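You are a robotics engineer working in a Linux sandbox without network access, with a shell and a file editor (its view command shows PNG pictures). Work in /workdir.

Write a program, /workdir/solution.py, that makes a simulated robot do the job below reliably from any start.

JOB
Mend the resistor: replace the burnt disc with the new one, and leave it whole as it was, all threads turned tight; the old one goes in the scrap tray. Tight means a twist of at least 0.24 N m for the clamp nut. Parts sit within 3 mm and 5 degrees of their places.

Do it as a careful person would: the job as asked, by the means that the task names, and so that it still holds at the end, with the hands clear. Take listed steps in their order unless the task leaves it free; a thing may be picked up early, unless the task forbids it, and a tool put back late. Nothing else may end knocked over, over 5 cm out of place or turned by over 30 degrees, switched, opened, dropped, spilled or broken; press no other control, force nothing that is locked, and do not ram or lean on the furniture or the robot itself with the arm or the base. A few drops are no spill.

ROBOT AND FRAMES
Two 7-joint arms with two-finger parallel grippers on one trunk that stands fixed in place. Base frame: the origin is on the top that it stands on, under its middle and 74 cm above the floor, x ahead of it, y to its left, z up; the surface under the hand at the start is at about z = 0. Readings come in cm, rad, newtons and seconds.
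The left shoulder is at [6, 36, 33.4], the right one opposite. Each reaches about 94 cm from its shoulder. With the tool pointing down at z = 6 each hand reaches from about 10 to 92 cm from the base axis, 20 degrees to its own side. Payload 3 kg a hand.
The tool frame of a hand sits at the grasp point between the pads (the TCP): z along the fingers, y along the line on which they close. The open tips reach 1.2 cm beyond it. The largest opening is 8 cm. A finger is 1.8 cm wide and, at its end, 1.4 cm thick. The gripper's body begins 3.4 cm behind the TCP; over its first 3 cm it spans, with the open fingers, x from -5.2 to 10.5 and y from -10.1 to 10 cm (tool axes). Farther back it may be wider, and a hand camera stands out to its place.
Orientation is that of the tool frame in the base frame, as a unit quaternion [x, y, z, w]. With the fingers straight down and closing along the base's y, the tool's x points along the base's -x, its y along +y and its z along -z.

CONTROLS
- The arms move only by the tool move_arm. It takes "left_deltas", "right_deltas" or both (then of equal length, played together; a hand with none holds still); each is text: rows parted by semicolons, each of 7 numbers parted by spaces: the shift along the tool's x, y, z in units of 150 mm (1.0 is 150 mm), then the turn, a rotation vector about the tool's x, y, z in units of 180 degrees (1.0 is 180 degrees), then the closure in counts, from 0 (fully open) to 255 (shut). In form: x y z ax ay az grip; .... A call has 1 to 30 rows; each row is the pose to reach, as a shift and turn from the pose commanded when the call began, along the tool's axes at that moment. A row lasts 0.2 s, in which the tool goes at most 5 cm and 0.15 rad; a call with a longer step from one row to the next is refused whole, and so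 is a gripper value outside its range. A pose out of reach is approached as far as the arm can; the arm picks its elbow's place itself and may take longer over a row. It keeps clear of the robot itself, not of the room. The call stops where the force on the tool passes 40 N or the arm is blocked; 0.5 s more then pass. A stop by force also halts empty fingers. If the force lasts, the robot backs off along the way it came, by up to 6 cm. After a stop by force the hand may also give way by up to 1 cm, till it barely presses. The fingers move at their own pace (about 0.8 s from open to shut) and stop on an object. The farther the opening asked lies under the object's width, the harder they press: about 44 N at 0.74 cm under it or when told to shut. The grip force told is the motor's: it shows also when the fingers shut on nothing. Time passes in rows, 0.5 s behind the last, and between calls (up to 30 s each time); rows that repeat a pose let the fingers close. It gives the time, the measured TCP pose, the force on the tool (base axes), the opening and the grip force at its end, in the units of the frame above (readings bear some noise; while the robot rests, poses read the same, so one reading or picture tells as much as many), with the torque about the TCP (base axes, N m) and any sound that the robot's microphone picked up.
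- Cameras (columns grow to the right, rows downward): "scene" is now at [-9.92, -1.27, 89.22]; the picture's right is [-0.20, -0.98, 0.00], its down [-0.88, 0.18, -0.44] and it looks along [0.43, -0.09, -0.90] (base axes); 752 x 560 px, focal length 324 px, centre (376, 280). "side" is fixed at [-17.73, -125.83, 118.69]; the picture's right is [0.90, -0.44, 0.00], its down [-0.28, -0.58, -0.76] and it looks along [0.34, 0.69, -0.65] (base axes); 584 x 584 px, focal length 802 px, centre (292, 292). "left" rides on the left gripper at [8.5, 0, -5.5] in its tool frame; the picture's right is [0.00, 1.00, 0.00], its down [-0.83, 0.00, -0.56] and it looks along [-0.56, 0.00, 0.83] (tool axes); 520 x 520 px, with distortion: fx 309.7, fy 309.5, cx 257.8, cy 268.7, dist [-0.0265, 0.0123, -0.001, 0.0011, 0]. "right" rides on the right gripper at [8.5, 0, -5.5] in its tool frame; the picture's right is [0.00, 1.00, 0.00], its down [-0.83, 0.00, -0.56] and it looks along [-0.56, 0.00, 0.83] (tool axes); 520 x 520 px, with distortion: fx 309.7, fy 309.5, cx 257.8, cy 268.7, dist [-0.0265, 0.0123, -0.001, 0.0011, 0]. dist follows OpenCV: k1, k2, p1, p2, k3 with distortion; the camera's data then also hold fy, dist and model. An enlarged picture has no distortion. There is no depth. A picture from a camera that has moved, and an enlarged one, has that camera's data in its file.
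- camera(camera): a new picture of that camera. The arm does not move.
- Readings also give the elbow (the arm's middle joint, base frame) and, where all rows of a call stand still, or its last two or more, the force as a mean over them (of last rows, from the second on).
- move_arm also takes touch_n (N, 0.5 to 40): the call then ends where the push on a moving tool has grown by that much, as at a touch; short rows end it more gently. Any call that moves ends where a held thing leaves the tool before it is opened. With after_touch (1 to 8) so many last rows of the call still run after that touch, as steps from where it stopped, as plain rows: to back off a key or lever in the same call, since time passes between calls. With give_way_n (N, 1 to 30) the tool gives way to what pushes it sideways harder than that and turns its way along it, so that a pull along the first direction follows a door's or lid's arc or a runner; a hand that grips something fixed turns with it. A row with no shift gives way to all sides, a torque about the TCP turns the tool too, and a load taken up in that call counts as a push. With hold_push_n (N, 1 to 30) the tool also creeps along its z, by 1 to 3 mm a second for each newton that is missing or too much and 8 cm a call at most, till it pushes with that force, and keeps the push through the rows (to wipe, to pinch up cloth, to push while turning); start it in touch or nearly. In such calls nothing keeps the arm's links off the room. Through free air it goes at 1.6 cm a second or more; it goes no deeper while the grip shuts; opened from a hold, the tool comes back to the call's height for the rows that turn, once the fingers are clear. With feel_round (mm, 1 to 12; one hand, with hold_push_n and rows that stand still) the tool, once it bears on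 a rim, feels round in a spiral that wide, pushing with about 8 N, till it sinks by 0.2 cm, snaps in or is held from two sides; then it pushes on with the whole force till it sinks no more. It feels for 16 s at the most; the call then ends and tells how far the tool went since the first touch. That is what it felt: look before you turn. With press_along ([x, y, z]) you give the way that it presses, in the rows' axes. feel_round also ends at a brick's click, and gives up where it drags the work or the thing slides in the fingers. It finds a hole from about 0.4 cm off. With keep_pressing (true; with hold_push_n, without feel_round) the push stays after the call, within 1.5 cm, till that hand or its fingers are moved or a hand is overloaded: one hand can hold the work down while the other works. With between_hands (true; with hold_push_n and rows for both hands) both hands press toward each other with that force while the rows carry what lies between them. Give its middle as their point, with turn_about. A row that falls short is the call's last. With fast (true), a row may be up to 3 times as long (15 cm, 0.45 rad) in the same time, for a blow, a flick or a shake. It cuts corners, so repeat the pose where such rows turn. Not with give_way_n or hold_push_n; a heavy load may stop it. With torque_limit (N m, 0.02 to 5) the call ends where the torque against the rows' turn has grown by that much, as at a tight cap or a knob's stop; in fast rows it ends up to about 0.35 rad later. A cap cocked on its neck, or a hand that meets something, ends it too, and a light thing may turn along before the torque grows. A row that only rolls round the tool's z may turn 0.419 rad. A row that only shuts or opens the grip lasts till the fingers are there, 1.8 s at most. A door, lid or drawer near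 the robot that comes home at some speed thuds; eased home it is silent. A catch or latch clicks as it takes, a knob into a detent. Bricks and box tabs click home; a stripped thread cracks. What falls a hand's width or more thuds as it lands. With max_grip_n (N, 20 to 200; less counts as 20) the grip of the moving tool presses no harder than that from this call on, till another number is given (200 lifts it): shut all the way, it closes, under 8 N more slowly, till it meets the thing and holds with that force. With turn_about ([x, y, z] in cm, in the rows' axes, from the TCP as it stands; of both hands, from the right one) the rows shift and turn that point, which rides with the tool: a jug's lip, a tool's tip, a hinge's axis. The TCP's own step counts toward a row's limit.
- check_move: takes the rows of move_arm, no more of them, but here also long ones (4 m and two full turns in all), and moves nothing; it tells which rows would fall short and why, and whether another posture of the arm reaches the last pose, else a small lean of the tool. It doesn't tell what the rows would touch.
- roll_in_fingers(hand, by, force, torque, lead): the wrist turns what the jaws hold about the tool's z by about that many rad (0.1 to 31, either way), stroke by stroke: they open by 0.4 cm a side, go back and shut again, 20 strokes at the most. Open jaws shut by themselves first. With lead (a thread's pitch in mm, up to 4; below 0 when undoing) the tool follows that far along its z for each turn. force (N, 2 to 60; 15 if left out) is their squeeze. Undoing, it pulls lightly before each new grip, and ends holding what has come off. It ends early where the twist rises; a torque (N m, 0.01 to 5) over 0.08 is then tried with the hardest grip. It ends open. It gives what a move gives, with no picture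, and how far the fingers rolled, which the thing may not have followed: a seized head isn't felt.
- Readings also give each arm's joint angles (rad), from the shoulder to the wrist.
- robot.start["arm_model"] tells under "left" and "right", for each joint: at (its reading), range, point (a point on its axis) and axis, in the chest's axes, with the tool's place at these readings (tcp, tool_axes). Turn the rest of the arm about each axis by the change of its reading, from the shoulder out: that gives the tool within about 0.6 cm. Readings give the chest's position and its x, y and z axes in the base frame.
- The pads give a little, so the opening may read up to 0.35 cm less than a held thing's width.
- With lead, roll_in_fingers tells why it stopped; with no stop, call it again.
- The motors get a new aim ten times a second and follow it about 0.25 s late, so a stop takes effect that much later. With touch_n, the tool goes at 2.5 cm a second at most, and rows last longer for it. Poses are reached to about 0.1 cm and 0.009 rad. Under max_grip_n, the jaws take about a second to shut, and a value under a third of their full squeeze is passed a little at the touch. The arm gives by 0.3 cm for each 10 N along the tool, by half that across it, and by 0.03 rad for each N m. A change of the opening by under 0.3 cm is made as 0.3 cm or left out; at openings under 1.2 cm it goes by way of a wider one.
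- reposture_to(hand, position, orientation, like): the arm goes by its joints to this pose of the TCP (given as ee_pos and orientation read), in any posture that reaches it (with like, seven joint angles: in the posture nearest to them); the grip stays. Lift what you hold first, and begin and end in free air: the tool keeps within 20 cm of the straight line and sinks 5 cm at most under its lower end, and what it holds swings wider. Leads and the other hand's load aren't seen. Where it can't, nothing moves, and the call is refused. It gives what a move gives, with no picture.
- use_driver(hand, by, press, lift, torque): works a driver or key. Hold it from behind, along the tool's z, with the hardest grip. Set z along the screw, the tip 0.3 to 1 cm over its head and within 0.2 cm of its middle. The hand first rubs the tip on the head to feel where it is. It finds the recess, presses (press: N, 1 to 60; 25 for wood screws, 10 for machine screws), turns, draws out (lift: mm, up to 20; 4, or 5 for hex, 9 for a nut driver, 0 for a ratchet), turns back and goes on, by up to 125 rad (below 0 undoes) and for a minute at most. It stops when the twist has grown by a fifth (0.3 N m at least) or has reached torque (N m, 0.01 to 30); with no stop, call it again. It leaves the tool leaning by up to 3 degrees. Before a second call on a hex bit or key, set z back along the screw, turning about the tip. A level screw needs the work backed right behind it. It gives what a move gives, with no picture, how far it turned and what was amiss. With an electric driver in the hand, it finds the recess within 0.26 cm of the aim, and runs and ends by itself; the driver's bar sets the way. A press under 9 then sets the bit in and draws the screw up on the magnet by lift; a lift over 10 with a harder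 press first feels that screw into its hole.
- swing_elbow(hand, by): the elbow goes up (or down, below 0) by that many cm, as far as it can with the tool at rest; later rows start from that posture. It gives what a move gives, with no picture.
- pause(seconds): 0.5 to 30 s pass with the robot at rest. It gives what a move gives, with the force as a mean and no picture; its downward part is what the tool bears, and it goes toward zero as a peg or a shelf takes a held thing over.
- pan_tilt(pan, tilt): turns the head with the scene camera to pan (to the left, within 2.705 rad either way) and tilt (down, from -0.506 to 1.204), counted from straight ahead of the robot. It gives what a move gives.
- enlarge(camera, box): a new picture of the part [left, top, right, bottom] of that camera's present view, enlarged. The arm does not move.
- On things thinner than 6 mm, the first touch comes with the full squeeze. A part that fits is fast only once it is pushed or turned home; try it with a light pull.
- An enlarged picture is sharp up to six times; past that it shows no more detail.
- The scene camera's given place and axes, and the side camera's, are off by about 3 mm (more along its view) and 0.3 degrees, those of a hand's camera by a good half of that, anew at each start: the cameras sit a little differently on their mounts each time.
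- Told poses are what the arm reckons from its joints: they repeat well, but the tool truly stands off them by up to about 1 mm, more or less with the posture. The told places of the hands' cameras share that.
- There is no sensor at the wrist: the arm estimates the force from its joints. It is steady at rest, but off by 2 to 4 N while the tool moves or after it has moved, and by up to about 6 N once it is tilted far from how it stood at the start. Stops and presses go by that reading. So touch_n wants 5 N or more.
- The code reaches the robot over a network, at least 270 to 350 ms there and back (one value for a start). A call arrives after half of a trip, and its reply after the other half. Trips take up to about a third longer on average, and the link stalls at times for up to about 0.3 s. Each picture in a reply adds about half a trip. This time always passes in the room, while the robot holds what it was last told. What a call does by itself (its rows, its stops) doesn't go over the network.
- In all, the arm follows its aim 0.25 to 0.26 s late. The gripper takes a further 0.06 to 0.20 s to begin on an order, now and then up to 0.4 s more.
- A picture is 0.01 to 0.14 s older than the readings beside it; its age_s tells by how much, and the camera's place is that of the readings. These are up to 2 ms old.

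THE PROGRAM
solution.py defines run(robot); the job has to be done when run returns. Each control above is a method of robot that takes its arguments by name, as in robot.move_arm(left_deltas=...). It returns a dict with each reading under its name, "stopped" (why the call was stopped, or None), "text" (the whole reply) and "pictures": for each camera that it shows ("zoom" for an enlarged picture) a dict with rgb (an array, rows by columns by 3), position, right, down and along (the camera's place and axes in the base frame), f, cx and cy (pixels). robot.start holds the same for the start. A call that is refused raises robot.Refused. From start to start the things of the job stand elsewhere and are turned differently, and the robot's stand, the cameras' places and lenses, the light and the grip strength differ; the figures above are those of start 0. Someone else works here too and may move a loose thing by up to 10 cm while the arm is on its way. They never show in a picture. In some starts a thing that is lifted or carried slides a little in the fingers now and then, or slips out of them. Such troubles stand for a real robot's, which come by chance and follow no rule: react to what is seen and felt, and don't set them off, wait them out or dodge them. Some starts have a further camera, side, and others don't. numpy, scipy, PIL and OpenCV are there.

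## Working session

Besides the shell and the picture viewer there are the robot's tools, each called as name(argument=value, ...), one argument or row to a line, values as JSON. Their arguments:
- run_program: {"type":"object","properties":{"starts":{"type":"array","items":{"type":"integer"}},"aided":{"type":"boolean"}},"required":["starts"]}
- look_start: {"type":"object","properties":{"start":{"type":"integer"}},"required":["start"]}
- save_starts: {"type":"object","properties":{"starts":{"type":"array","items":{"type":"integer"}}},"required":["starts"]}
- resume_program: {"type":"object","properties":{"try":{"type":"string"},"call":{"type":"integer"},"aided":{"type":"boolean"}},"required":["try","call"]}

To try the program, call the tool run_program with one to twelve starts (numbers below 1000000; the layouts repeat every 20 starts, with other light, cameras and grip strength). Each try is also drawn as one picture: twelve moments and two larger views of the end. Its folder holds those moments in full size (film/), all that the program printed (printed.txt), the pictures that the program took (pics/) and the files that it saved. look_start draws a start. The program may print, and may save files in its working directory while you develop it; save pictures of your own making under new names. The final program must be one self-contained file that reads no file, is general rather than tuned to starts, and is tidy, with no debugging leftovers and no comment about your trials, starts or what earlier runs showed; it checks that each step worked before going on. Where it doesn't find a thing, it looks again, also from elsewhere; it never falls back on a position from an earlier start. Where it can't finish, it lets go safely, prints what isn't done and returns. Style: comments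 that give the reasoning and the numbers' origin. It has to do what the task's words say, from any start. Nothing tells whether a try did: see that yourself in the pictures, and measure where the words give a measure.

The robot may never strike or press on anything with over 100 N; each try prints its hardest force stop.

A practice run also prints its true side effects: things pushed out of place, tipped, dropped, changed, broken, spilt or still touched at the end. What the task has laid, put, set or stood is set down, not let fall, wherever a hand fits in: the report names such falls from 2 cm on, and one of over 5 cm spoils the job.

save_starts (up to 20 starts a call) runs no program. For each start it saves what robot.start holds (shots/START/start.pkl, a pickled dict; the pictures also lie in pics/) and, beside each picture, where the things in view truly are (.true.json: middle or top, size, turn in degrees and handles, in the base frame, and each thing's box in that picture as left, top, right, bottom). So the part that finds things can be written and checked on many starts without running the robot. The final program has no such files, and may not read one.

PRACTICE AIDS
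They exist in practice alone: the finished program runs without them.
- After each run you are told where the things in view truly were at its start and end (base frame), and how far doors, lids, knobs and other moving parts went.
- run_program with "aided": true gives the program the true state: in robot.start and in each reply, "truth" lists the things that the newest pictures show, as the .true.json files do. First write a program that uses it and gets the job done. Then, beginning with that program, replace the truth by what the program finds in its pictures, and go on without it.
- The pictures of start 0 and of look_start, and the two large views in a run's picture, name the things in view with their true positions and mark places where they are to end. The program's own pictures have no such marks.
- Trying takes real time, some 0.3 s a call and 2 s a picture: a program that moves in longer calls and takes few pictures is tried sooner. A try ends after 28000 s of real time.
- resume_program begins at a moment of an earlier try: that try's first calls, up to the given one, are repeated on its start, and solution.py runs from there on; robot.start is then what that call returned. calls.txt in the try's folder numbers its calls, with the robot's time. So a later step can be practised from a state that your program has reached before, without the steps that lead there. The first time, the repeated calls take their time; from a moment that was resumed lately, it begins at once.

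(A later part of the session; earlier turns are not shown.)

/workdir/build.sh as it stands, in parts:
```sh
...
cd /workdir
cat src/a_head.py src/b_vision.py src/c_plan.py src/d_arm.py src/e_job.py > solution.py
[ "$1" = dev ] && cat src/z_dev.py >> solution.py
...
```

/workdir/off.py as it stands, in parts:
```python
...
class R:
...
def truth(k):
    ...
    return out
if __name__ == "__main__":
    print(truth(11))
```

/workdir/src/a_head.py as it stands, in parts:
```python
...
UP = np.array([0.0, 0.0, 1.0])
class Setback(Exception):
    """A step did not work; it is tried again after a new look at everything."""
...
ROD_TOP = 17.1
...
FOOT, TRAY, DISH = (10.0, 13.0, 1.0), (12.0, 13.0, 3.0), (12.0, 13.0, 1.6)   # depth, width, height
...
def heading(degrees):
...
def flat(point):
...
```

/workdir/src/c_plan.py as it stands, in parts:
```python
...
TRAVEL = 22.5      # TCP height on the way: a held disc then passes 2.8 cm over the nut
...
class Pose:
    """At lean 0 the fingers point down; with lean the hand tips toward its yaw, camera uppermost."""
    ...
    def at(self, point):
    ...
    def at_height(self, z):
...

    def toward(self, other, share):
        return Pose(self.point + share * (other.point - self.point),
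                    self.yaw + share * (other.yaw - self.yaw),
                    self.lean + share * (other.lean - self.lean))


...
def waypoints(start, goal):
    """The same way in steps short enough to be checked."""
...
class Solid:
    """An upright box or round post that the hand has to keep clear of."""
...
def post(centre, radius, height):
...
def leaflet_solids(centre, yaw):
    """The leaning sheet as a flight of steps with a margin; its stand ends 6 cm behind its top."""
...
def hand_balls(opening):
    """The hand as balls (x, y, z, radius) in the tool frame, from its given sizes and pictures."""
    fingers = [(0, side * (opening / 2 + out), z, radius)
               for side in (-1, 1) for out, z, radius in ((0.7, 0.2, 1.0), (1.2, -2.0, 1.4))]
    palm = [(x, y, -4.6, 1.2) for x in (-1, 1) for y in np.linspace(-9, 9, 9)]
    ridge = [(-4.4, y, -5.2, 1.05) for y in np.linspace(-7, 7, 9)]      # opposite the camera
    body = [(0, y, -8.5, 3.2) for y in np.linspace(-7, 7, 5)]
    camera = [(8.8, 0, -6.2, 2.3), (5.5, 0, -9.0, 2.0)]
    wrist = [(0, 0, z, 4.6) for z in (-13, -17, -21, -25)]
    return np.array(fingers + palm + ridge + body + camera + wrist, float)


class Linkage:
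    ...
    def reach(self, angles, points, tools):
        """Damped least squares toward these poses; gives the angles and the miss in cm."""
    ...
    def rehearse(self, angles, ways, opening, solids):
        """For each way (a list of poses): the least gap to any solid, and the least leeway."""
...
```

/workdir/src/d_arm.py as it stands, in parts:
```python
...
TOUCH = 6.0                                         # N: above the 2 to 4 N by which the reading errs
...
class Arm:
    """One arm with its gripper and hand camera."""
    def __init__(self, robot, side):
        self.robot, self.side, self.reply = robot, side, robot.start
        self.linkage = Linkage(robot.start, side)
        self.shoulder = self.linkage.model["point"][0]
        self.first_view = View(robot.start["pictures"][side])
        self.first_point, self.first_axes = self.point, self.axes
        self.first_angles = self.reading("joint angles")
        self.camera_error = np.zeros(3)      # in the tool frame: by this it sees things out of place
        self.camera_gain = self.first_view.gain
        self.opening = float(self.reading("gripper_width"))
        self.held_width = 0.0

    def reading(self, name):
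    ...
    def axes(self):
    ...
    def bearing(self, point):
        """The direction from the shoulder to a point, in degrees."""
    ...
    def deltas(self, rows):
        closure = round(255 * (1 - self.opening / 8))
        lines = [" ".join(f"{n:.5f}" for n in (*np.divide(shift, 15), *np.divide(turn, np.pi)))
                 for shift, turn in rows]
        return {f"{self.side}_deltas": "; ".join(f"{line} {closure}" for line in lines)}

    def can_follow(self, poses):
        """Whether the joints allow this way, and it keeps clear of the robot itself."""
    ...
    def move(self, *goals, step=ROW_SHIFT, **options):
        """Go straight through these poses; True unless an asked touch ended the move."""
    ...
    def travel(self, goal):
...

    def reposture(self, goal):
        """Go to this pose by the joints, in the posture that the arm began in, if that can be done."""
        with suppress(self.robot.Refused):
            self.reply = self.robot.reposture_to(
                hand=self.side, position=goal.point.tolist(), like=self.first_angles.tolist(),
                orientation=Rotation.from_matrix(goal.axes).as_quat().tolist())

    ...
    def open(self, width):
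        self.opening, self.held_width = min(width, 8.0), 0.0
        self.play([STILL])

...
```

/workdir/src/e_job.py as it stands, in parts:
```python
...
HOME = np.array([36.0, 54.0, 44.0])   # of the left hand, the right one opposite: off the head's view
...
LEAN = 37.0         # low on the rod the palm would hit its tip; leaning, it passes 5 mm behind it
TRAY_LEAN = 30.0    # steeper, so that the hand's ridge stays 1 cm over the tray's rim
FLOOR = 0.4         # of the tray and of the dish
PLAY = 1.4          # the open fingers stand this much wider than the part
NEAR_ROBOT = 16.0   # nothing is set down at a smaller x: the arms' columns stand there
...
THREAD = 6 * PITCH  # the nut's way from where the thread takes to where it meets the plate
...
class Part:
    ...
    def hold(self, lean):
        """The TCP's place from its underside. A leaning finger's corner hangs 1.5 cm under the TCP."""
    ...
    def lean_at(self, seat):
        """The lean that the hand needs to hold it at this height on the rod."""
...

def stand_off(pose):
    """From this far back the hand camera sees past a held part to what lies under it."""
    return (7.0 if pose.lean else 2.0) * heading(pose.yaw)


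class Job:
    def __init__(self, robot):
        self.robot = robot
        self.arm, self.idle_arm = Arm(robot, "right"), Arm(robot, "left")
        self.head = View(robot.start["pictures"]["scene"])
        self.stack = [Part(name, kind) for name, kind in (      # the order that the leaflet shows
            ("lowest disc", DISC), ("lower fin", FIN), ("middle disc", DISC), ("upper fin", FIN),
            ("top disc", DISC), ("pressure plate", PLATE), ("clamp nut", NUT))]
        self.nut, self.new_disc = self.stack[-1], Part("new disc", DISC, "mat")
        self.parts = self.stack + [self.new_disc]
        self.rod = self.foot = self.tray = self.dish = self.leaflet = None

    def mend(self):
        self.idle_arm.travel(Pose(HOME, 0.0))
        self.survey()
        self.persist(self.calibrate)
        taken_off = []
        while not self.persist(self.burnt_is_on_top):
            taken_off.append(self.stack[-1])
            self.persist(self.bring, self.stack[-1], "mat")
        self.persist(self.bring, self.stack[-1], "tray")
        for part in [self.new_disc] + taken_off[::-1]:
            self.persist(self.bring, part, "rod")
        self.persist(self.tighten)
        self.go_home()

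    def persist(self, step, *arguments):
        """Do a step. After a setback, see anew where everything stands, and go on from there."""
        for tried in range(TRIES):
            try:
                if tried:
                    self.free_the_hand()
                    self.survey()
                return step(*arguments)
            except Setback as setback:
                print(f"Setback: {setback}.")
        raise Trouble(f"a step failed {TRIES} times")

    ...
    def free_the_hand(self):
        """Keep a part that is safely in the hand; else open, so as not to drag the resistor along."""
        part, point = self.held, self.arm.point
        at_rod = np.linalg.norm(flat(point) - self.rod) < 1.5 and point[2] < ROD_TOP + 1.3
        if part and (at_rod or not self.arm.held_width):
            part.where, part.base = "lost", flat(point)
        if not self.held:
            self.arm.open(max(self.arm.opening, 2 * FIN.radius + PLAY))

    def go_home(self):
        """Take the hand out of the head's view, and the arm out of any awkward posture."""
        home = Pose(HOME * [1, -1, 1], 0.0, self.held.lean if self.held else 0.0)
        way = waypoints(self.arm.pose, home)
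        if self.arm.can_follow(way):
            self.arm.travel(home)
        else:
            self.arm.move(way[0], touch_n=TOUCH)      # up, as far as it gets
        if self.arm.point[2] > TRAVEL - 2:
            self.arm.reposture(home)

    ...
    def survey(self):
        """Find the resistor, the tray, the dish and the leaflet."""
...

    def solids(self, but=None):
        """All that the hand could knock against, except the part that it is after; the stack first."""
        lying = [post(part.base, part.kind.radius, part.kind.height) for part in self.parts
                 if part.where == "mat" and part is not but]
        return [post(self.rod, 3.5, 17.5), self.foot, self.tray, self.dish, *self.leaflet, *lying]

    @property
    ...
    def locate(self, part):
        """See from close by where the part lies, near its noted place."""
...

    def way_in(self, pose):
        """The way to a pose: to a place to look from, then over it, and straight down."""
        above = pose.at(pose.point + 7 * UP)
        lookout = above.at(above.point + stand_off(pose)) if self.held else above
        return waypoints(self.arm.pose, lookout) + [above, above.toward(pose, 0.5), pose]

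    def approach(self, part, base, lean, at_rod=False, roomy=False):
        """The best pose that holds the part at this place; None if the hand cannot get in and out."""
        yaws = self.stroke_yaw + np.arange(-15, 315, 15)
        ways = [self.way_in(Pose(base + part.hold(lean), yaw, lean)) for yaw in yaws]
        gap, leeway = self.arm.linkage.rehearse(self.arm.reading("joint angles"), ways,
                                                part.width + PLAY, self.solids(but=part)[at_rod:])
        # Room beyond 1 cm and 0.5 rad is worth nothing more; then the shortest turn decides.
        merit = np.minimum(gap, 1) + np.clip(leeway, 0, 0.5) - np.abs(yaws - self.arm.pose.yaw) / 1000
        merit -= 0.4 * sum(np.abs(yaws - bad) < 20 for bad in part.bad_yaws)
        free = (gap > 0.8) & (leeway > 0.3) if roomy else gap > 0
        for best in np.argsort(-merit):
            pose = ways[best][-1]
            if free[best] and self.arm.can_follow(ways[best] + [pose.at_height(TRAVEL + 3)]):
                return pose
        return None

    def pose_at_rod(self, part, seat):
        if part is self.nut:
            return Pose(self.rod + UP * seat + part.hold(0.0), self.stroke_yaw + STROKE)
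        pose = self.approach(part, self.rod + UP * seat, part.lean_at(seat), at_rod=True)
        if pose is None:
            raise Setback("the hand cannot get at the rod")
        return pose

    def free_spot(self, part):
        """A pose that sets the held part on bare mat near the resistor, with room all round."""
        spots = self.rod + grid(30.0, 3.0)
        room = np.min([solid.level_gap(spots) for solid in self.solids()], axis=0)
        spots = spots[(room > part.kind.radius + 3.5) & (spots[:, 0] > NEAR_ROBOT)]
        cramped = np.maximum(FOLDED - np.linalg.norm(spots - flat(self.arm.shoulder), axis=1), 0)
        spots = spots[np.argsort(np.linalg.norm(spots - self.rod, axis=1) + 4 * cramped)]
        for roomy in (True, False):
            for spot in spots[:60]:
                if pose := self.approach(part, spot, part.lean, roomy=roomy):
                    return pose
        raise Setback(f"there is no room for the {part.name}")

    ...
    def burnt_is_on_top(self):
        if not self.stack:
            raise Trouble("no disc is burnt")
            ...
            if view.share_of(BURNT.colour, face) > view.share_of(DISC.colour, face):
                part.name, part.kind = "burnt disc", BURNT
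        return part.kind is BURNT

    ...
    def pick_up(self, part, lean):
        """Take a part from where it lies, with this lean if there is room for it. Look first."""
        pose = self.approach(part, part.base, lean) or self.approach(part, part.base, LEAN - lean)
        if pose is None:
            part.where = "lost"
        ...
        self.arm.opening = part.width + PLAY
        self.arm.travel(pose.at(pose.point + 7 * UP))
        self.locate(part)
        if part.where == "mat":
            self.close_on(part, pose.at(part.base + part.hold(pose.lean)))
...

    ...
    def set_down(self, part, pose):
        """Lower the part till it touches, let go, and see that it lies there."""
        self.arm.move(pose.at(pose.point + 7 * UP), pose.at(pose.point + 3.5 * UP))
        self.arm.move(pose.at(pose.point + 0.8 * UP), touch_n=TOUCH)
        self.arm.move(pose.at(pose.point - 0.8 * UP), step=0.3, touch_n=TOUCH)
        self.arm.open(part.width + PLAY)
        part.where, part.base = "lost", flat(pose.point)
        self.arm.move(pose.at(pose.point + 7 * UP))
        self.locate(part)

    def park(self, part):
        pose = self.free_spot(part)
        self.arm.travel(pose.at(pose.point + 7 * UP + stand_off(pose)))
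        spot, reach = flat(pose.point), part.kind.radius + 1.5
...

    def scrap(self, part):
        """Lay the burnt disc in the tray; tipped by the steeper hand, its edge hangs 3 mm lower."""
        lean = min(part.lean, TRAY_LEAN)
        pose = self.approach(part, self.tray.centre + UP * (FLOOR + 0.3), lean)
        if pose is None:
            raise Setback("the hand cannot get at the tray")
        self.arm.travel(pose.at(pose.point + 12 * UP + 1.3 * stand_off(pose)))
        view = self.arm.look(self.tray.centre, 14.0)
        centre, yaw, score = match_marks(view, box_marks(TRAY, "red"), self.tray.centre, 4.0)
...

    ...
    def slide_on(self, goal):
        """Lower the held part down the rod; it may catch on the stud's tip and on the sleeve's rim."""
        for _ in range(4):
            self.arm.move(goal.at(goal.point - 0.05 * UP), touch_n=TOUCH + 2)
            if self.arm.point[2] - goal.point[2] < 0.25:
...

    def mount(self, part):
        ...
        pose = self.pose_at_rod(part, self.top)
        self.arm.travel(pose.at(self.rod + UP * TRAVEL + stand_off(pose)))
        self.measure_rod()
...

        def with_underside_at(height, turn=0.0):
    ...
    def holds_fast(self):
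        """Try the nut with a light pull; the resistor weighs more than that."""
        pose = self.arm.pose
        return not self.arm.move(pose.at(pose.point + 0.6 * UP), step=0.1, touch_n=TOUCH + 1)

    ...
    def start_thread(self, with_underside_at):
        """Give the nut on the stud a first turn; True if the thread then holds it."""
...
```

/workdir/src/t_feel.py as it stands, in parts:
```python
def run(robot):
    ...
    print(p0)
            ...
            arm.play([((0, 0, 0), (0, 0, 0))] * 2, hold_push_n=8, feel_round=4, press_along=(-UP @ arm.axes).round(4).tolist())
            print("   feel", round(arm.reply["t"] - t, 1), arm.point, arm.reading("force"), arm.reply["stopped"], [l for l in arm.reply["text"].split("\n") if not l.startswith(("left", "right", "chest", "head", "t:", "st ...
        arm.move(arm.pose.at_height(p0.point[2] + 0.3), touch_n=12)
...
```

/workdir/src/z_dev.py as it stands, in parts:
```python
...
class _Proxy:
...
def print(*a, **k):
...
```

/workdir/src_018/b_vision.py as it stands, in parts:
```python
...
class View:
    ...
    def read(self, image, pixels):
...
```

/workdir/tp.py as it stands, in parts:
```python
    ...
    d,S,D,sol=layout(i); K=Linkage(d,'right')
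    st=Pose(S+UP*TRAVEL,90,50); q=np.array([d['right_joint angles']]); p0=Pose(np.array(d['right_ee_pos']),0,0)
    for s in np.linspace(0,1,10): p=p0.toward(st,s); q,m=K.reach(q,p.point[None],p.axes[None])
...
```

```bash
cd /workdir && cp -r src src_022 && python3 - <<'EOF'
def sub(path, old, new, n=1):
    s = open(path).read()
    assert s.count(old) == n, (path, old, s.count(old))
    open(path, "w").write(s.replace(old, new))

A, E, C, H = "src/d_arm.py", "src/e_job.py", "src/c_plan.py", "src/a_head.py"
sub(A, "closure = round(255 * (1 - self.opening / 8))", "closure = round(255 * max(1 - self.opening / 8, 0))")
sub(A, "self.opening, self.held_width = min(width, 8.0), 0.0", "self.opening, self.held_width = width, 0.0")
sub(A, '''    def reposture(self, goal):''', '''    def get_up(self):
        """Rise by feel; where the folded arm bars the way, step away from the shoulder and go on."""
        for _ in range(4):
            pose = self.pose
            untouched = self.move(pose.at_height(max(pose.point[2], TRAVEL)), touch_n=TOUCH)
            if untouched and self.point[2] < TRAVEL - 2:
                outward = heading(self.bearing(self.point))
                self.move(self.pose.at(self.point + 2 * outward), touch_n=TOUCH)

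    def reposture(self, goal):''')

sub(E, '''        self.idle_arm.travel(Pose(HOME, 0.0))
        self.survey()
        self.persist(self.calibrate)''', '''        self.persist(self.get_ready)
        self.persist(self.calibrate)''')
sub(E, '''    def persist(self, step, *arguments):''', '''    def get_ready(self):
        self.idle_arm.travel(Pose(HOME, 0.0))
        self.survey()

    def persist(self, step, *arguments):''')
sub(E, '''        part, point = self.held, self.arm.point
        at_rod = np.linalg.norm(flat(point) - self.rod) < 1.5 and point[2] < ROD_TOP + 1.3
        if part and (at_rod or not self.arm.held_width):
            part.where, part.base = "lost", flat(point)
''', '''        if part := self.held:
            point = self.arm.point
            at_rod = np.linalg.norm(flat(point) - self.rod) < 1.5 and point[2] < ROD_TOP + 1.3
            if at_rod or not self.arm.held_width:
                part.where, part.base = "lost", flat(point)
''')
sub(E, '''        way = waypoints(self.arm.pose, home)
        if self.arm.can_follow(way):
            self.arm.travel(home)
        else:
            self.arm.move(way[0], touch_n=TOUCH)      # up, as far as it gets
''', '''        if self.arm.can_follow(waypoints(self.arm.pose, home)):
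            self.arm.travel(home)
        else:
            self.arm.get_up()
''')
sub(E, '''    def way_in(self, pose):
        """The way to a pose: to a place to look from, then over it, and straight down."""
        above = pose.at(pose.point + 7 * UP)
        lookout = above.at(above.point + stand_off(pose)) if self.held else above
        return waypoints(self.arm.pose, lookout) + [above, above.toward(pose, 0.5), pose]

    def approach(self, part, base, lean, at_rod=False, roomy=False):
        """The best pose that holds the part at this place; None if the hand cannot get in and out."""
        yaws = self.stroke_yaw + np.arange(-15, 315, 15)
        ways = [self.way_in(Pose(base + part.hold(lean), yaw, lean)) for yaw in yaws]
        gap, leeway = self.arm.linkage.rehearse(self.arm.reading("joint angles"), ways,
                                                part.width + PLAY, self.solids(but=part)[at_rod:])
        # Room beyond 1 cm and 0.5 rad is worth nothing more; then the shortest turn decides.
        merit = np.minimum(gap, 1) + np.clip(leeway, 0, 0.5) - np.abs(yaws - self.arm.pose.yaw) / 1000
        merit -= 0.4 * sum(np.abs(yaws - bad) < 20 for bad in part.bad_yaws)
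        free = (gap > 0.8) & (leeway > 0.3) if roomy else gap > 0
        for best in np.argsort(-merit):
            pose = ways[best][-1]
            if free[best] and self.arm.can_follow(ways[best] + [pose.at_height(TRAVEL + 3)]):
                return pose
        return None
''', '''    def lookout(self, pose, place):
        """Where the hand stops to look before it goes down; drawn back, to see past a held part."""
        above = pose.above(HOVER) if place == "mat" else pose.at_height(TRAVEL)
        back = (7.0 if pose.lean else 2.0) if self.held else 0.0
        return above.at(above.point + back * heading(pose.yaw))

    def visit(self, pose, place):
        """The way to a pose by its lookout, and straight up again."""
        lookout, above = self.lookout(pose, place), pose.above(HOVER)
        down = [lookout.toward(above, 0.5), above, above.toward(pose, 0.5), pose]
        up = [pose.toward(pose.at_height(TRAVEL + 3), k / 6) for k in range(1, 7)]
        return waypoints(self.arm.pose, lookout) + down + up

    def approach(self, part, base, lean, place, roomy=False):
        """The best pose that holds the part at this place; None if the hand cannot get in and out."""
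        yaws = self.stroke_yaw + np.arange(-15, 315, 15)
        poses = [Pose(base + part.hold(lean), yaw, lean) for yaw in yaws]
        ways = [self.visit(pose, place) for pose in poses]
        gap, leeway = self.arm.linkage.rehearse(self.arm.reading("joint angles"), ways, part.width + PLAY,
                                                self.solids(but=part, stack=place != "rod"))
        # Room beyond 1 cm and 0.5 rad is worth nothing more; then the shortest turn decides.
        merit = np.minimum(gap, 1) + np.sqrt(np.clip(leeway, 0, 0.5))
        merit -= np.abs(yaws - self.arm.pose.yaw) / 1000
        merit -= 0.4 * sum(np.abs(yaws - bad) < 20 for bad in part.bad_yaws)
        free = (gap > 0.8) & (leeway > 0.3) if roomy else gap > 0
        for best in np.argsort(-merit):
            if free[best] and self.arm.can_follow(ways[best]):
                return poses[best]
        return None
''')
sub(E, '''def stand_off(pose):
    """From this far back the hand camera sees past a held part to what lies under it."""
    return (7.0 if pose.lean else 2.0) * heading(pose.yaw)


''', '')
sub(E, '''    def solids(self, but=None):
        """All that the hand could knock against, except the part that it is after; the stack first."""
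        lying = [post(part.base, part.kind.radius, part.kind.height) for part in self.parts
                 if part.where == "mat" and part is not but]
        return [post(self.rod, 3.5, 17.5), self.foot, self.tray, self.dish, *self.leaflet, *lying]
''', '''    def solids(self, but=None, stack=True):
        """All that the hand could knock against, except what it is after."""
        posts = [post(part.base, part.kind.radius, part.kind.height) for part in self.parts
                 if part.where == "mat" and part is not but]
        if stack:
            posts.append(post(self.rod, 3.5, 17.5))
        return [self.foot, self.tray, self.dish, *self.leaflet, *posts]
''')
sub(E, 'part.lean_at(seat), at_rod=True)', 'part.lean_at(seat), "rod")')
sub(E, 'self.approach(part, spot, part.lean, roomy=roomy)', 'self.approach(part, spot, part.lean, "mat", roomy)')
sub(E, '''        pose = self.approach(part, part.base, lean) or self.approach(part, part.base, LEAN - lean)
''', '''        pose = (self.approach(part, part.base, lean, "mat")
                or self.approach(part, part.base, LEAN - lean, "mat"))
''')
sub(E, '''        self.arm.travel(pose.at(pose.point + 7 * UP))
        self.locate(part)
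''', '''        self.arm.travel(self.lookout(pose, "mat"))
        self.locate(part)
''')
sub(E, '''        self.arm.move(pose.at(pose.point + 7 * UP), pose.at(pose.point + 3.5 * UP))
        self.arm.move(pose.at(pose.point + 0.8 * UP), touch_n=TOUCH)
        self.arm.move(pose.at(pose.point - 0.8 * UP), step=0.3, touch_n=TOUCH)
        self.arm.open(part.width + PLAY)
        part.where, part.base = "lost", flat(pose.point)
        self.arm.move(pose.at(pose.point + 7 * UP))
''', '''        self.arm.move(pose.above(HOVER), pose.above(3.5))
        self.arm.move(pose.above(0.8), touch_n=TOUCH)
        self.arm.move(pose.above(-0.8), step=0.2, touch_n=TOUCH)
        if self.arm.point[2] - pose.point[2] > 0.6:
            raise Setback(f"something is in the way of the {part.name}")
        self.arm.open(part.width + PLAY)
        part.where, part.base = "lost", flat(pose.point)
        self.arm.move(pose.above(HOVER))
''')
sub(E, 'self.arm.travel(pose.at(pose.point + 7 * UP + stand_off(pose)))', 'self.arm.travel(self.lookout(pose, "mat"))')
sub(E, '''        """Lay the burnt disc in the tray; tipped by the steeper hand, its edge hangs 3 mm lower."""
        lean = min(part.lean, TRAY_LEAN)
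        pose = self.approach(part, self.tray.centre + UP * (FLOOR + 0.3), lean)
        if pose is None:
            raise Setback("the hand cannot get at the tray")
        self.arm.travel(pose.at(pose.point + 12 * UP + 1.3 * stand_off(pose)))
''', '''        """Lay the burnt disc in the tray. That stands so near the shoulder that the hand has to lean."""
        if not part.lean:
            return self.park(part)
        middle, outward = self.tray.centre + FLOOR * UP, heading(self.arm.bearing(self.tray.centre))
        # Tipped by the steeper hand, the disc's edge hangs 3 mm lower. At the tray's far side the
        # hand's ridge comes down outside the rim, so there the hand may keep its lean.
        pose = (self.approach(part, middle + 1.2 * outward + 0.3 * UP, TRAY_LEAN, "tray")
                or self.approach(part, middle + 2.7 * outward, LEAN, "tray"))
        if pose is None:
            raise Setback("the hand cannot get at the tray")
        self.arm.travel(self.lookout(pose, "tray"))
''')
sub(E, 'self.arm.travel(pose.at(self.rod + UP * TRAVEL + stand_off(pose)))', 'self.arm.travel(self.lookout(pose, "rod"))')
sub(E, 'self.arm.move(goal.at(goal.point - 0.05 * UP), touch_n=TOUCH + 2)', 'self.arm.move(goal.above(-0.05), touch_n=TOUCH + 2)')
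sub(E, '''        pose = self.arm.pose
        return not self.arm.move(pose.at(pose.point + 0.6 * UP), step=0.1, touch_n=TOUCH + 1)''', '''        return not self.arm.move(self.arm.pose.above(0.6), step=0.1, touch_n=TOUCH + 1)''')
sub(E, '''        if part is self.nut:
            seated = self.slide_on(with_underside_at(self.top + THREAD)) and self.start_thread(with_underside_at)
        else:
            seated = self.slide_on(with_underside_at(self.top))
''', '''        if part is self.nut:
            on_stud = self.slide_on(with_underside_at(self.top + THREAD))
            seated = on_stud and self.start_thread(with_underside_at)
        else:
            seated = self.slide_on(with_underside_at(self.top))
''')
sub(E, '''PLAY = 1.4 ''', '''HOVER = 7.0         # from this far over its goal the hand takes its last look
PLAY = 1.4 ''')
sub(C, '''    def toward(self, other, share):''', '''    def above(self, rise):
        return self.at(self.point + rise * UP)

    def toward(self, other, share):''')
sub(C, '''    palm = [(x, y, -4.6, 1.2) for x in (-1, 1) for y in np.linspace(-9, 9, 9)]
    ridge = [(-4.4, y, -5.2, 1.05) for y in np.linspace(-7, 7, 9)]      # opposite the camera
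''', '''    palm = [(x, y, -4.6, 1.2) for x in (-1, 1) for y in np.linspace(-9, 9, 9)]
    ridge = [(x, y, z, 1.05) for x, z in ((-2.9, -4.8), (-4.4, -5.2))      # opposite the camera
             for y in np.linspace(-7, 7, 9)]
''')
EOF
./build.sh dev; cat src/t_feel.py | head -14
cat > t11.py <<'EOF'
from off import *
import sys
def job_for(k):
    T = truth(k); job = Job(R(k))
    if "blue disc" not in T: T["blue disc"] = T.get("burnt disc") or T["clamp nut"]
    job.rod = flat(T["blue disc"]["centre"])
    job.foot = Solid(job.rod, 0, FOOT)
    job.tray = Solid(job.rod + [2,-29,0], 0, TRAY, hollow=True)
    job.dish = Solid(flat(T["new disc"]["centre"]), T["new disc"]["yaw"]+90, DISH, hollow=True)
    job.leaflet = leaflet_solids(flat(T["leaflet"]["centre"]) - [2.2,0,0], T["leaflet"]["yaw"]+90)
    job.new_disc.base = job.dish.centre + FLOOR*UP
    return job
def put(job, pose):
    L = job.arm.linkage; a0 = job.arm.first_angles[None]; p0 = job.arm.pose
    for s in np.linspace(0,1,8):
        p = p0.toward(pose, s); a0,_ = L.reach(a0, p.point[None], p.axes[None])
    job.arm.reply = dict(job.arm.reply)
    job.arm.reply.update({"right_ee_pos": pose.point, "right_orientation": Rotation.from_matrix(pose.axes).as_quat(), "right_joint angles": a0[0]})
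if __name__ == "__main__":
  for k in list(range(20)) + [119, 219, 319]:
    job = job_for(k % 100); L = job.arm.linkage
    if k > 100: 
        d = np.array([0, -5.*(k//100), 0]); job.rod = job.rod + d; job.foot.centre = job.foot.centre + d; job.tray.centre = job.tray.centre + d
    put(job, Pose(job.rod + UP*19.5, job.stroke_yaw+45, 37))
    part = job.stack[2]; part.where = "hand"; part.lean = 37
    yaws = job.stroke_yaw + np.arange(-15, 315, 15)
    print("start", k, "tray", job.tray.centre[:2])
    middle, outward = job.tray.centre + FLOOR * UP, heading(job.arm.bearing(job.tray.centre))
    for base, lean in ((middle + 1.2 * outward + 0.3 * UP, 30), (middle + 2.7 * outward, 37)):
        ways = [job.visit(Pose(base + part.hold(lean), y, lean), "tray") for y in yaws]
        gap, lee = L.rehearse(job.arm.reading("joint angles"), ways, 5.8, job.solids())
        print("   ", lean, " ".join(f"{int(y)}:{g:.1f}/{l:.2f}" for y,g,l in zip(yaws,gap,lee) if g > -0.5 and l > -0.5))
EOF
python3 t11.py
```

```text
1339 solution.py

def run(robot):
    robot = _Proxy(robot)
    arm = Arm.__new__(Arm)
    arm.robot, arm.side, arm.reply = robot, "right", robot.start
    arm.opening, arm.held_width = 0.0, 0.0
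    class L: model = dict(point=np.array([[6, -36, 0.]]), axis=np.array([[0, 0, -1.]] * 7), tool_axes=np.array([[0, 0, -1.]] * 3))
    arm.linkage = L
    p0 = arm.pose
    print(p0)
    seat_z = 12.42 if p0.lean > 10 else 14.35
    def truth(name):
        return [(t["centre"], t["yaw"]) for t in arm.reply.get("truth", []) if t["name"] == name]
    rod = np.array([26.0, -0.5, 0]) if p0.lean > 10 else np.array([26.05, -5.45, 0])
start 0 tray [ 33.  -34.5]
    30 -70:-0.1/0.13 -55:0.0/0.19 -40:0.3/0.24 -25:0.8/0.27 -10:0.9/0.29 4:0.9/0.30 19:0.9/0.29 34:0.4/0.27 49:0.1/0.23 64:-0.0/0.18 79:-0.1/0.12 94:-0.2/0.05
    37 -40:-0.5/0.36 -10:-0.1/0.43 4:0.2/0.44 19:-0.4/0.42
start 1 tray [ 33.  -39.5]
    30 -75:-0.1/0.16 -60:-0.0/0.21 -45:0.1/0.26 -30:0.6/0.29 -15:0.8/0.30 0:0.9/0.31 14:0.9/0.29 29:0.6/0.26 44:0.2/0.22 59:-0.0/0.16 74:-0.1/0.10 89:-0.2/0.03
    37 -15:-0.3/0.44 0:0.5/0.44 14:-0.2/0.42
start 2 tray [ 28.  -34.5]
    30 -64:-0.0/0.01 -49:0.1/0.06 -34:0.4/0.10 -19:0.9/0.13 -4:1.0/0.14 10:0.8/0.14 25:0.8/0.13 40:0.2/0.10 55:0.0/0.06 70:-0.1/0.01
    37 -19:-0.4/0.26 -4:0.3/0.27 10:-0.1/0.27 40:-0.5/0.22
start 3 tray [ 33.  -34.5]
    30 -70:-0.1/0.13 -55:0.0/0.19 -40:0.3/0.24 -25:0.8/0.27 -10:0.9/0.29 4:0.9/0.30 19:0.9/0.29 34:0.4/0.27 49:0.1/0.23 64:-0.0/0.18 79:-0.1/0.12 94:-0.2/0.05
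    37 -40:-0.5/0.36 -10:-0.1/0.43 4:0.2/0.44 19:-0.4/0.42
start 4 tray [ 33.  -29.5]
    30 -66:-0.0/0.12 -51:0.1/0.19 -36:0.4/0.24 -21:0.9/0.28 -6:0.9/0.31 8:0.7/0.32 23:0.7/0.32 38:0.3/0.30 53:0.0/0.27 68:-0.0/0.22 83:-0.1/0.16 98:-0.1/0.10 113:0.1/0.03
    37 -21:-0.4/0.41 -6:0.2/0.44 8:0.1/0.46 23:-0.5/0.45 38:-0.5/0.43
start 5 tray [ 33.  -29.5]
    30 -66:-0.0/0.12 -51:0.1/0.19 -36:0.4/0.24 -21:0.9/0.28 -6:0.9/0.31 8:0.7/0.32 23:0.7/0.32 38:0.3/0.30 53:0.0/0.27 68:-0.0/0.22 83:-0.1/0.16 98:-0.1/0.10 113:0.1/0.03
    37 -21:-0.4/0.41 -6:0.2/0.44 8:0.1/0.46 23:-0.5/0.45 38:-0.5/0.43
start 6 tray [ 33.  -24.5]
    30 -62:-0.0/0.14 -47:-0.0/0.21 -32:0.5/0.27 -17:0.9/0.32 -2:0.7/0.35 12:0.5/0.37 27:0.2/0.37 42:-0.1/0.36 57:-0.2/0.33 72:-0.2/0.29 87:-0.1/0.23 102:-0.0/0.17 117:0.3/0.10 132:0.8/0.03
    37 147:-0.2/0.00
start 7 tray [ 28.  -29.5]
    30 -60:-0.0/0.00 -45:0.2/0.05 -30:0.0/0.10 -15:0.1/0.14 0:0.6/0.16 14:0.2/0.17 29:0.6/0.17 44:0.2/0.15 59:-0.0/0.12 74:-0.0/0.07 89:-0.2/0.01
    37 44:-0.5/0.27
start 8 tray [ 28.  -24.5]
    30 -57:0.0/0.02 -42:0.3/0.08 -27:0.8/0.14 -12:0.8/0.18 2:0.5/0.21 17:0.5/0.23 32:0.6/0.23 47:0.2/0.22 62:0.0/0.19 77:-0.0/0.15 92:-0.1/0.10 107:0.1/0.04
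    37 -27:-0.5/0.24 -12:0.0/0.30 2:-0.3/0.34 17:-0.3/0.36 47:-0.5/0.35
start 9 tray [ 28.  -29.5]
    30 -60:-0.0/0.00 -45:0.2/0.05 -30:0.6/0.10 -15:0.9/0.14 0:0.7/0.16 14:0.6/0.17 29:0.6/0.17 44:0.2/0.15 59:-0.0/0.12 74:-0.0/0.07 89:-0.2/0.01
    37 
start 10 tray [ 33.  -29.5]
    30 -66:-0.0/0.12 -51:0.1/0.19 -36:0.4/0.24 -21:0.9/0.28 -6:0.9/0.31 8:0.7/0.32 23:0.7/0.32 38:0.3/0.30 53:0.0/0.27 68:-0.0/0.22 83:-0.1/0.16 98:-0.1/0.10 113:0.1/0.03
    37 -21:-0.4/0.41 -6:0.2/0.44 8:0.1/0.46 23:-0.5/0.45 38:-0.5/0.43
start 11 tray [ 33.  -34.5]
    30 -10:0.0/0.29 4:0.4/0.30 19:-0.3/0.29
    37 
start 12 tray [ 33.  -34.5]
    30 -70:-0.1/0.13 -55:0.0/0.19 -40:0.3/0.24 -25:0.8/0.27 -10:0.9/0.29 4:0.9/0.30 19:0.9/0.29 34:0.4/0.27 49:0.1/0.23 64:-0.0/0.18 79:-0.1/0.12 94:-0.2/0.05
    37 -40:-0.5/0.36 -10:-0.1/0.43 4:0.2/0.44 19:-0.4/0.42
start 13 tray [ 28.  -24.5]
    30 -57:0.0/0.02 -42:0.3/0.08 -27:0.8/0.13 -12:0.8/0.18 2:0.5/0.21 17:0.5/0.23 32:0.6/0.23 47:0.2/0.22 62:0.0/0.19 77:-0.0/0.15 92:-0.1/0.10 107:0.1/0.04
    37 -27:-0.5/0.24 -12:0.0/0.30 17:-0.3/0.36 47:-0.5/0.35
start 14 tray [ 33.  -29.5]
    30 -66:-0.0/0.12 -51:0.1/0.19 -36:0.4/0.24 -21:0.9/0.28 -6:0.9/0.31 8:0.7/0.32 23:0.7/0.32 38:0.3/0.30 53:0.0/0.27 68:-0.0/0.22 83:-0.1/0.16 98:-0.1/0.10 113:0.1/0.03
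    37 -21:-0.4/0.41 -6:0.2/0.44 8:0.1/0.46 23:-0.5/0.45 38:-0.5/0.43
start 15 tray [ 33.  -29.5]
    30 -66:-0.0/0.12 -51:0.1/0.19 -36:0.4/0.24 -21:0.9/0.28 -6:0.9/0.31 8:0.7/0.32 23:0.7/0.32 38:0.3/0.30 53:0.0/0.27 68:-0.0/0.22 83:-0.1/0.16 98:-0.1/0.10 113:0.1/0.03
    37 -21:-0.4/0.41 -6:0.2/0.44 8:0.1/0.46 23:-0.5/0.45 38:-0.5/0.43
start 16 tray [ 33.  -34.5]
    30 -70:-0.1/0.13 -55:0.0/0.19 -40:0.3/0.24 -25:0.8/0.27 -10:0.9/0.29 4:0.9/0.30 19:0.9/0.29 34:0.4/0.27 49:0.1/0.23 64:-0.0/0.18 79:-0.1/0.12 94:-0.2/0.05
    37 -40:-0.5/0.36 -10:-0.1/0.43 4:0.2/0.44 19:-0.4/0.42
start 17 tray [ 33.  -34.5]
    30 -70:-0.1/0.13 -55:0.0/0.19 -40:0.3/0.24 -25:0.7/0.27 -10:0.9/0.29 4:0.9/0.30 19:0.9/0.29 34:0.4/0.27 49:0.1/0.23 64:-0.0/0.18 79:-0.1/0.12 94:-0.2/0.05
    37 
start 18 tray [ 33.  -29.5]
    30 -66:-0.0/0.12 -51:0.1/0.19 -36:0.4/0.24 -21:0.9/0.28 -6:0.9/0.31 8:0.7/0.32 23:0.7/0.32 38:0.3/0.30 53:0.0/0.27 68:-0.0/0.22 83:-0.1/0.16 98:-0.1/0.10 113:0.1/0.03
    37 -21:-0.4/0.41 -6:0.2/0.44 8:0.1/0.46 23:-0.5/0.45 38:-0.5/0.43
start 19 tray [ 23.  -24.5]
    30 -21:0.9/0.01 -6:0.6/0.05 8:0.4/0.08 23:0.4/0.10 38:0.4/0.10 53:0.1/0.09 68:-0.0/0.06 83:-0.0/0.03
    37 -21:-0.2/0.12 -6:-0.3/0.17 8:-0.4/0.21 23:-0.4/0.23 53:-0.5/0.22
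start 119 tray [ 23.  -29.5]
    30 -8:0.8/0.00 6:0.6/0.02 21:0.6/0.03 36:0.4/0.02 51:0.1/0.00
    37 -23:-0.4/0.09 -8:0.1/0.13 6:-0.1/0.15 21:-0.4/0.16
start 219 tray [ 23.  -34.5]
    30 2:0.9/0.00 17:0.8/0.00
    37 -42:-0.4/0.04 -12:-0.2/0.11 2:0.4/0.12 17:-0.4/0.12
start 319 tray [ 23.  -39.5]
    30 -31:0.6/0.00 -16:0.7/0.00 -1:0.8/0.00
    37 -16:-0.3/0.13 -1:0.3/0.13 13:-0.2/0.11 43:-0.4/0.03
```

```bash
cd /workdir && cat > sub.py <<'EOF'
def sub(path, old, new, n=1):
    s = open(path).read()
    assert s.count(old) == n, (path, old, s.count(old))
    open(path, "w").write(s.replace(old, new))
A, E, C, H, V = "src/d_arm.py", "src/e_job.py", "src/c_plan.py", "src/a_head.py", "src/b_vision.py"
EOF
python3 - <<'EOF'
from sub import *
s = open(E).read()
i, j = s.index('    def approach(self'), s.index('    def pose_at_rod')
s = s[:i] + '''    def grips(self, part, base, lean, ahead=0.0):
        """Poses from all sides that hold the part at this place, or that far toward the hand's side."""
        return [Pose(base + part.hold(lean) + ahead * heading(yaw), yaw, lean)
                for yaw in self.stroke_yaw + np.arange(-15, 315, 15)]

    def best_of(self, poses, part, place, roomy=False):
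        """The pose with most room for the hand and the joints; None if the hand can't get in and out."""
        ways, yaws = [self.visit(pose, place) for pose in poses], np.array([pose.yaw for pose in poses])
        gap, leeway = self.arm.linkage.rehearse(self.arm.reading("joint angles"), ways, part.width + PLAY,
                                                self.solids(but=part, stack=place != "rod"))
        # Room beyond 1 cm and 0.5 rad is worth nothing more; then the shortest turn decides.
        merit = np.minimum(gap, 1) + np.sqrt(np.clip(leeway, 0, 0.5)) - (leeway < 0.01)
        merit -= np.abs(yaws - self.arm.pose.yaw) / 1000
        merit -= 0.4 * sum(np.abs(yaws - bad) < 20 for bad in part.bad_yaws)
        free = (gap > 0.8) & (leeway > 0.3) if roomy else gap > 0
        for best in np.argsort(-merit):
            if free[best] and self.arm.can_follow(ways[best]):
                return poses[best]
        return None

''' + s[j:]
open(E, "w").write(s)
sub(E, 'self.approach(part, self.rod + UP * seat, part.lean_at(seat), "rod")', 'self.best_of(self.grips(part, self.rod + UP * seat, part.lean_at(seat)), part, "rod")')
sub(E, 'self.approach(part, spot, part.lean, "mat", roomy)', 'self.best_of(self.grips(part, spot, part.lean), part, "mat", roomy)')
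sub(E, '''(self.approach(part, part.base, lean, "mat")
                or self.approach(part, part.base, LEAN - lean, "mat"))''', '''(self.best_of(self.grips(part, part.base, lean), part, "mat")
                or self.best_of(self.grips(part, part.base, LEAN - lean), part, "mat"))''')
sub(E, '''        middle, outward = self.tray.centre + FLOOR * UP, heading(self.arm.bearing(self.tray.centre))
        # Tipped by the steeper hand, the disc's edge hangs 3 mm lower. At the tray's far side the
        # hand's ridge comes down outside the rim, so there the hand may keep its lean.
        pose = (self.approach(part, middle + 1.2 * outward + 0.3 * UP, TRAY_LEAN, "tray")
                or self.approach(part, middle + 2.7 * outward, LEAN, "tray"))
''', '''        # Tipped by the steeper hand, the disc's edge hangs 3 mm lower. Near the tray's wall the
        # hand's ridge comes down outside the rim, so there the hand may keep its lean.
        middle = self.tray.centre + FLOOR * UP
        steep = [pose for ahead in (-1.5, 0.0, 1.5)
                 for pose in self.grips(part, middle + 0.3 * UP, TRAY_LEAN, ahead)]
        pose = self.best_of(steep + self.grips(part, middle, LEAN, ahead=2.7), part, "tray")
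''')
EOF
./build.sh dev
python3 - <<'EOF'
s = open('/workdir/t11.py').read()
i = s.index('    middle, outward')
s = s[:i] + '''    middle = job.tray.centre + FLOOR * UP
    for base, lean, ahead in [(middle + 0.3 * UP, 30, a) for a in (-1.5, 0, 1.5)] + [(middle, 37, 2.7)]:
        poses = job.grips(part, base, lean, ahead)
        ways = [job.visit(p, "tray") for p in poses]
        gap, lee = L.rehearse(job.arm.reading("joint angles"), ways, 5.8, job.solids())
        m = np.minimum(gap, 1) + np.sqrt(np.clip(lee, 0, 0.5)) - (lee < 0.01)
        print("   ", lean, ahead, " ".join(f"{int(yaws[i])}:{gap[i]:.1f}/{lee[i]:.2f}({m[i]:.2f})" for i in np.argsort(-m)[:4]))
'''
s = s.replace("list(range(20)) +", "[0,2,6,7,9,11,13,17,19] +")
open('/workdir/t11.py','w').write(s)
EOF
time python3 t11.py
```

```text
1343 solution.py
start 0 tray [ 33.  -34.5]
    30 -1.5 4:0.9/0.22(1.32) -10:0.9/0.21(1.31) 19:0.9/0.21(1.31) -25:0.9/0.19(1.29)
    30 0 4:0.9/0.26(1.37) -10:0.9/0.26(1.36) 19:0.9/0.25(1.36) -25:0.9/0.24(1.34)
    30 1.5 4:0.8/0.31(1.40) -10:0.7/0.30(1.25) 19:0.5/0.30(1.08) -25:0.5/0.28(1.01)
    37 2.7 4:0.2/0.44(0.90) -10:-0.0/0.43(0.62) 94:0.1/0.08(0.39) 19:-0.4/0.42(0.30)
start 2 tray [ 28.  -34.5]
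    30 -1.5 -4:0.9/0.06(1.10) 10:0.9/0.06(1.10) 25:0.9/0.05(1.08) -19:0.9/0.05(1.07)
    30 0 10:0.9/0.11(1.18) -4:0.9/0.11(1.18) 25:0.9/0.09(1.16) -19:0.9/0.09(1.16)
    30 1.5 -4:0.9/0.15(1.25) 10:0.7/0.15(1.08) -19:0.5/0.14(0.91) 25:0.5/0.14(0.85)
    37 2.7 -4:0.3/0.27(0.79) 10:-0.1/0.27(0.47) 85:0.1/0.01(0.23) -19:-0.3/0.25(0.16)
start 6 tray [ 33.  -24.5]
    30 -1.5 27:0.9/0.29(1.39) -2:0.9/0.27(1.39) 12:0.9/0.28(1.39) 42:0.9/0.28(1.38)
    30 0 12:0.9/0.33(1.43) -2:0.9/0.31(1.42) -17:0.9/0.28(1.38) -32:0.8/0.23(1.30)
    30 1.5 -2:0.9/0.36(1.51) 12:0.7/0.38(1.27) -17:0.6/0.32(1.12) 87:0.5/0.23(1.00)
    37 2.7 87:0.2/0.32(0.76) 72:-0.4/0.39(0.26) 102:-0.2/0.23(0.25) 57:-0.6/0.45(0.12)
start 7 tray [ 28.  -29.5]
    30 -1.5 0:0.9/0.08(1.20) 14:0.9/0.09(1.15) 29:0.9/0.09(1.15) 44:0.9/0.07(1.12)
    30 0 0:0.9/0.13(1.25) 14:0.9/0.14(1.22) 29:0.9/0.13(1.21) 44:0.9/0.11(1.19)
    30 1.5 0:0.5/0.17(0.96) 29:0.5/0.18(0.88) -15:0.5/0.15(0.86) -30:0.4/0.11(0.72)
    37 2.7 44:-0.5/0.27(0.02) 59:-0.5/0.23(-0.02) -30:-0.5/0.21(-0.03) -45:-0.5/0.14(-0.12)
start 9 tray [ 28.  -29.5]
    30 -1.5 0:0.9/0.08(1.20) 14:0.9/0.09(1.15) 29:0.9/0.09(1.14) 44:0.9/0.07(1.12)
    30 0 0:0.9/0.13(1.25) 14:0.9/0.14(1.22) 29:0.9/0.13(1.21) 44:0.9/0.11(1.19)
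    30 1.5 0:1.0/0.17(1.40) 14:0.6/0.18(1.03) -15:0.6/0.15(0.98) 29:0.5/0.18(0.88)
    37 2.7 89:0.3/0.09(0.62) -15:-0.3/0.26(0.25) 74:-0.3/0.16(0.09) 29:-0.5/0.30(0.03)
start 11 tray [ 33.  -34.5]
    30 -1.5 4:0.9/0.22(1.32) -10:0.9/0.21(1.31) 19:0.9/0.21(1.31) -25:0.9/0.19(1.29)
    30 0 4:0.9/0.26(1.37) -10:0.9/0.26(1.36) 19:0.6/0.25(1.12) -25:0.5/0.24(1.03)
    30 1.5 4:0.1/0.31(0.70) 94:0.5/0.03(0.65) -10:-0.3/0.30(0.25) 19:-0.7/0.30(-0.11)
    37 2.7 94:0.1/0.08(0.39) 79:-0.5/0.18(-0.08) 184:0.2/-1.00(-0.76) -25:-1.5/0.40(-0.91)
start 13 tray [ 28.  -24.5]
    30 -1.5 32:0.9/0.15(1.24) 17:0.9/0.15(1.23) 2:0.9/0.13(1.23) 47:0.9/0.14(1.22)
    30 0 32:0.9/0.19(1.29) 17:0.9/0.19(1.29) 47:0.9/0.18(1.28) 2:0.9/0.17(1.28)
    30 1.5 2:0.9/0.22(1.38) -12:0.7/0.19(1.08) 17:0.6/0.24(1.04) 32:0.4/0.24(0.94)
    37 2.7 92:0.2/0.18(0.62) -12:-0.1/0.29(0.42) 77:-0.2/0.25(0.28) 17:-0.4/0.36(0.20)
start 17 tray [ 33.  -34.5]
    30 -1.5 4:0.9/0.22(1.32) -10:0.9/0.21(1.31) 19:0.9/0.21(1.31) -25:0.9/0.19(1.29)
    30 0 4:0.9/0.26(1.37) -10:0.9/0.26(1.36) 19:0.9/0.25(1.36) -25:0.9/0.24(1.34)
    30 1.5 4:0.8/0.31(1.40) -10:0.7/0.30(1.25) 19:0.5/0.30(1.08) -25:0.5/0.28(1.01)
    37 2.7 94:0.1/0.08(0.39) 79:-0.2/0.18(0.27) -10:-0.5/0.43(0.14) 34:-0.5/0.39(0.10)
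start 19 tray [ 23.  -24.5]
    30 -1.5 38:0.9/0.02(0.98) 23:0.9/0.01(0.97) -36:0.9/-1.00(-0.15) 143:0.9/-1.00(-0.15)
    30 0 38:0.9/0.06(1.10) 23:0.9/0.06(1.10) 8:0.9/0.04(1.06) 53:0.8/0.05(0.99)
    30 1.5 -6:0.8/0.05(1.03) 8:0.7/0.09(1.03) 23:0.5/0.10(0.81) 38:0.3/0.11(0.65)
    37 2.7 -6:0.2/0.16(0.56) 8:0.0/0.20(0.49) 83:0.0/0.13(0.38) 98:-0.1/0.06(0.17)
start 119 tray [ 23.  -29.5]
    30 -1.5 36:0.9/-1.00(-0.15) 216:0.9/-1.00(-0.15) 141:0.9/-1.00(-0.15) -38:0.9/-1.00(-0.15)
    30 0 36:0.9/-1.00(-0.14) 216:0.9/-1.00(-0.14) 141:0.9/-1.00(-0.14) -38:0.9/-1.00(-0.14)
    30 1.5 6:0.8/0.03(0.98) 21:0.5/0.04(0.71) 36:0.4/0.03(0.54) -8:0.7/0.01(-0.18)
    37 2.7 6:0.2/0.15(0.55) -8:0.0/0.12(0.38) 81:-0.1/0.02(0.05) 21:-0.4/0.16(0.01)
start 219 tray [ 23.  -34.5]
    30 -1.5 2:0.9/-1.00(-0.13) 182:0.9/-1.00(-0.13) 212:0.9/-1.00(-0.15) 32:0.9/-1.00(-0.15)
    30 0 2:0.9/-1.00(-0.14) 182:0.9/-1.00(-0.14) 197:0.9/-1.00(-0.15) 17:0.9/-1.00(-0.15)
    30 1.5 2:0.9/0.00(-0.06) 182:0.9/-1.00(-0.09) 167:0.7/-1.00(-0.35) -12:0.7/0.00(-0.35)
    37 2.7 2:0.3/0.12(0.70) -12:-0.1/0.11(0.22) 17:-0.3/0.12(0.04) -27:-0.5/0.08(-0.18)
start 319 tray [ 23.  -39.5]
    30 -1.5 -1:0.9/-1.00(-0.11) 178:0.9/-1.00(-0.11) 148:0.9/-1.00(-0.15) -31:0.9/-1.00(-0.15)
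    30 0 -1:0.9/-1.00(-0.13) 178:0.9/-1.00(-0.13) 148:0.9/-1.00(-0.15) -31:0.9/-1.00(-0.15)
    30 1.5 -1:1.0/0.01(0.04) 178:1.0/-1.00(-0.05) -16:0.6/0.01(-0.33) 13:0.6/0.00(-0.37)
    37 2.7 -1:0.4/0.13(0.78) 13:-0.2/0.11(0.16) -16:-0.3/0.13(0.10) -31:-0.5/0.12(-0.15)
real	0m7.401s
user	0m6.863s
sys	0m0.145s
```

```bash
cd /workdir && cat > src/t_escape.py <<'EOF'

def run(robot):
    robot = _Proxy(robot)
    arm = Arm.__new__(Arm)
    arm.robot, arm.side, arm.reply = robot, "right", robot.start
    arm.opening, arm.held_width = 5.8, 0.0
    class L: model = dict(point=np.array([[6, -36, 0.]]), axis=np.array([[0, 0, -1.]] * 7), tool_axes=np.array([[0, 0, -1.]] * 3))
    arm.linkage = L; arm.shoulder = L.model["point"][0]; arm.first_angles = np.array([0.012, -0.342, 0.003, 2.292, -0.002, 1.192, 0.016])
    job = Job.__new__(Job); job.arm = arm; job.parts = []
    print(arm.pose)
    job.go_home()
    print(arm.pose)
EOF
cat src/a_head.py src/b_vision.py src/c_plan.py src/d_arm.py src/e_job.py src/z_dev.py src/t_escape.py > solution.py
```

```text
(no output)
```

resume_program(
  try="022_start11",
  call=143,
  aided=true,
)

```text
start 11: the program ran to its end; ended at 284 s after 7 calls; force stops 0; side effects: none; picture: runs/023_start11/film.png
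truly, at the start (base frame, cm): blue disc middle [31.0, -5.5, 6.1], turned -90.0 degrees; cooling fin middle [31.0, -5.5, 7.9], turned -90.0 degrees; new disc middle [19.9, 21.0, 1.5], turned -28.0 degrees; cooling fin middle [31.0, -5.5, 11.5], turned -90.0 degrees; blue disc middle [31.0, -5.5, 13.3], turned -90.0 degrees; brass pressure plate middle [31.0, -5.5, 15.0], turned -90.0 degrees; clamp nut middle [31.0, -5.5, 16.5], turned -90.0 degrees; burnt disc middle [31.0, -5.5, 9.7], turned -90.0 degrees; pulse scrap top [33.0, -34.5, 0.4], turned -90.0 degrees; leaflet middle [54.9, -16.6, 13.3], turned -100.0 degrees; scrap tray middle [33.0, -34.5, 1.5], turned -90.0 degrees
truly, at the end (base frame, cm): blue disc middle [30.9, -5.5, 6.1], turned -89.0 degrees; cooling fin middle [30.9, -5.5, 7.9], turned -89.0 degrees; new disc middle [19.9, 21.0, 1.5], turned -28.0 degrees; cooling fin middle [37.0, 18.5, 0.7], turned -119.0 degrees; blue disc middle [43.0, 9.6, 1.1], turned -105.0 degrees; brass pressure plate middle [30.9, 12.5, 0.6], turned 61.0 degrees; clamp nut middle [22.0, 3.5, 1.0], turned 5.0 degrees; burnt disc middle [33.1, -34.7, 1.5], turned 47.0 degrees; pulse scrap top [33.0, -34.5, 0.4], turned -90.0 degrees
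#0 t=0 Pose(point=array([ 33.17, -34.75,   9.7 ]), yaw=np.float64(109.88355124583677), lean=np.float64(30.02304422555311))
#7 t=284 Pose(point=array([ 35.96, -53.98,  43.96]), yaw=np.float64(-0.11527964450124273), lean=np.float64(0.22953254519046185))
```

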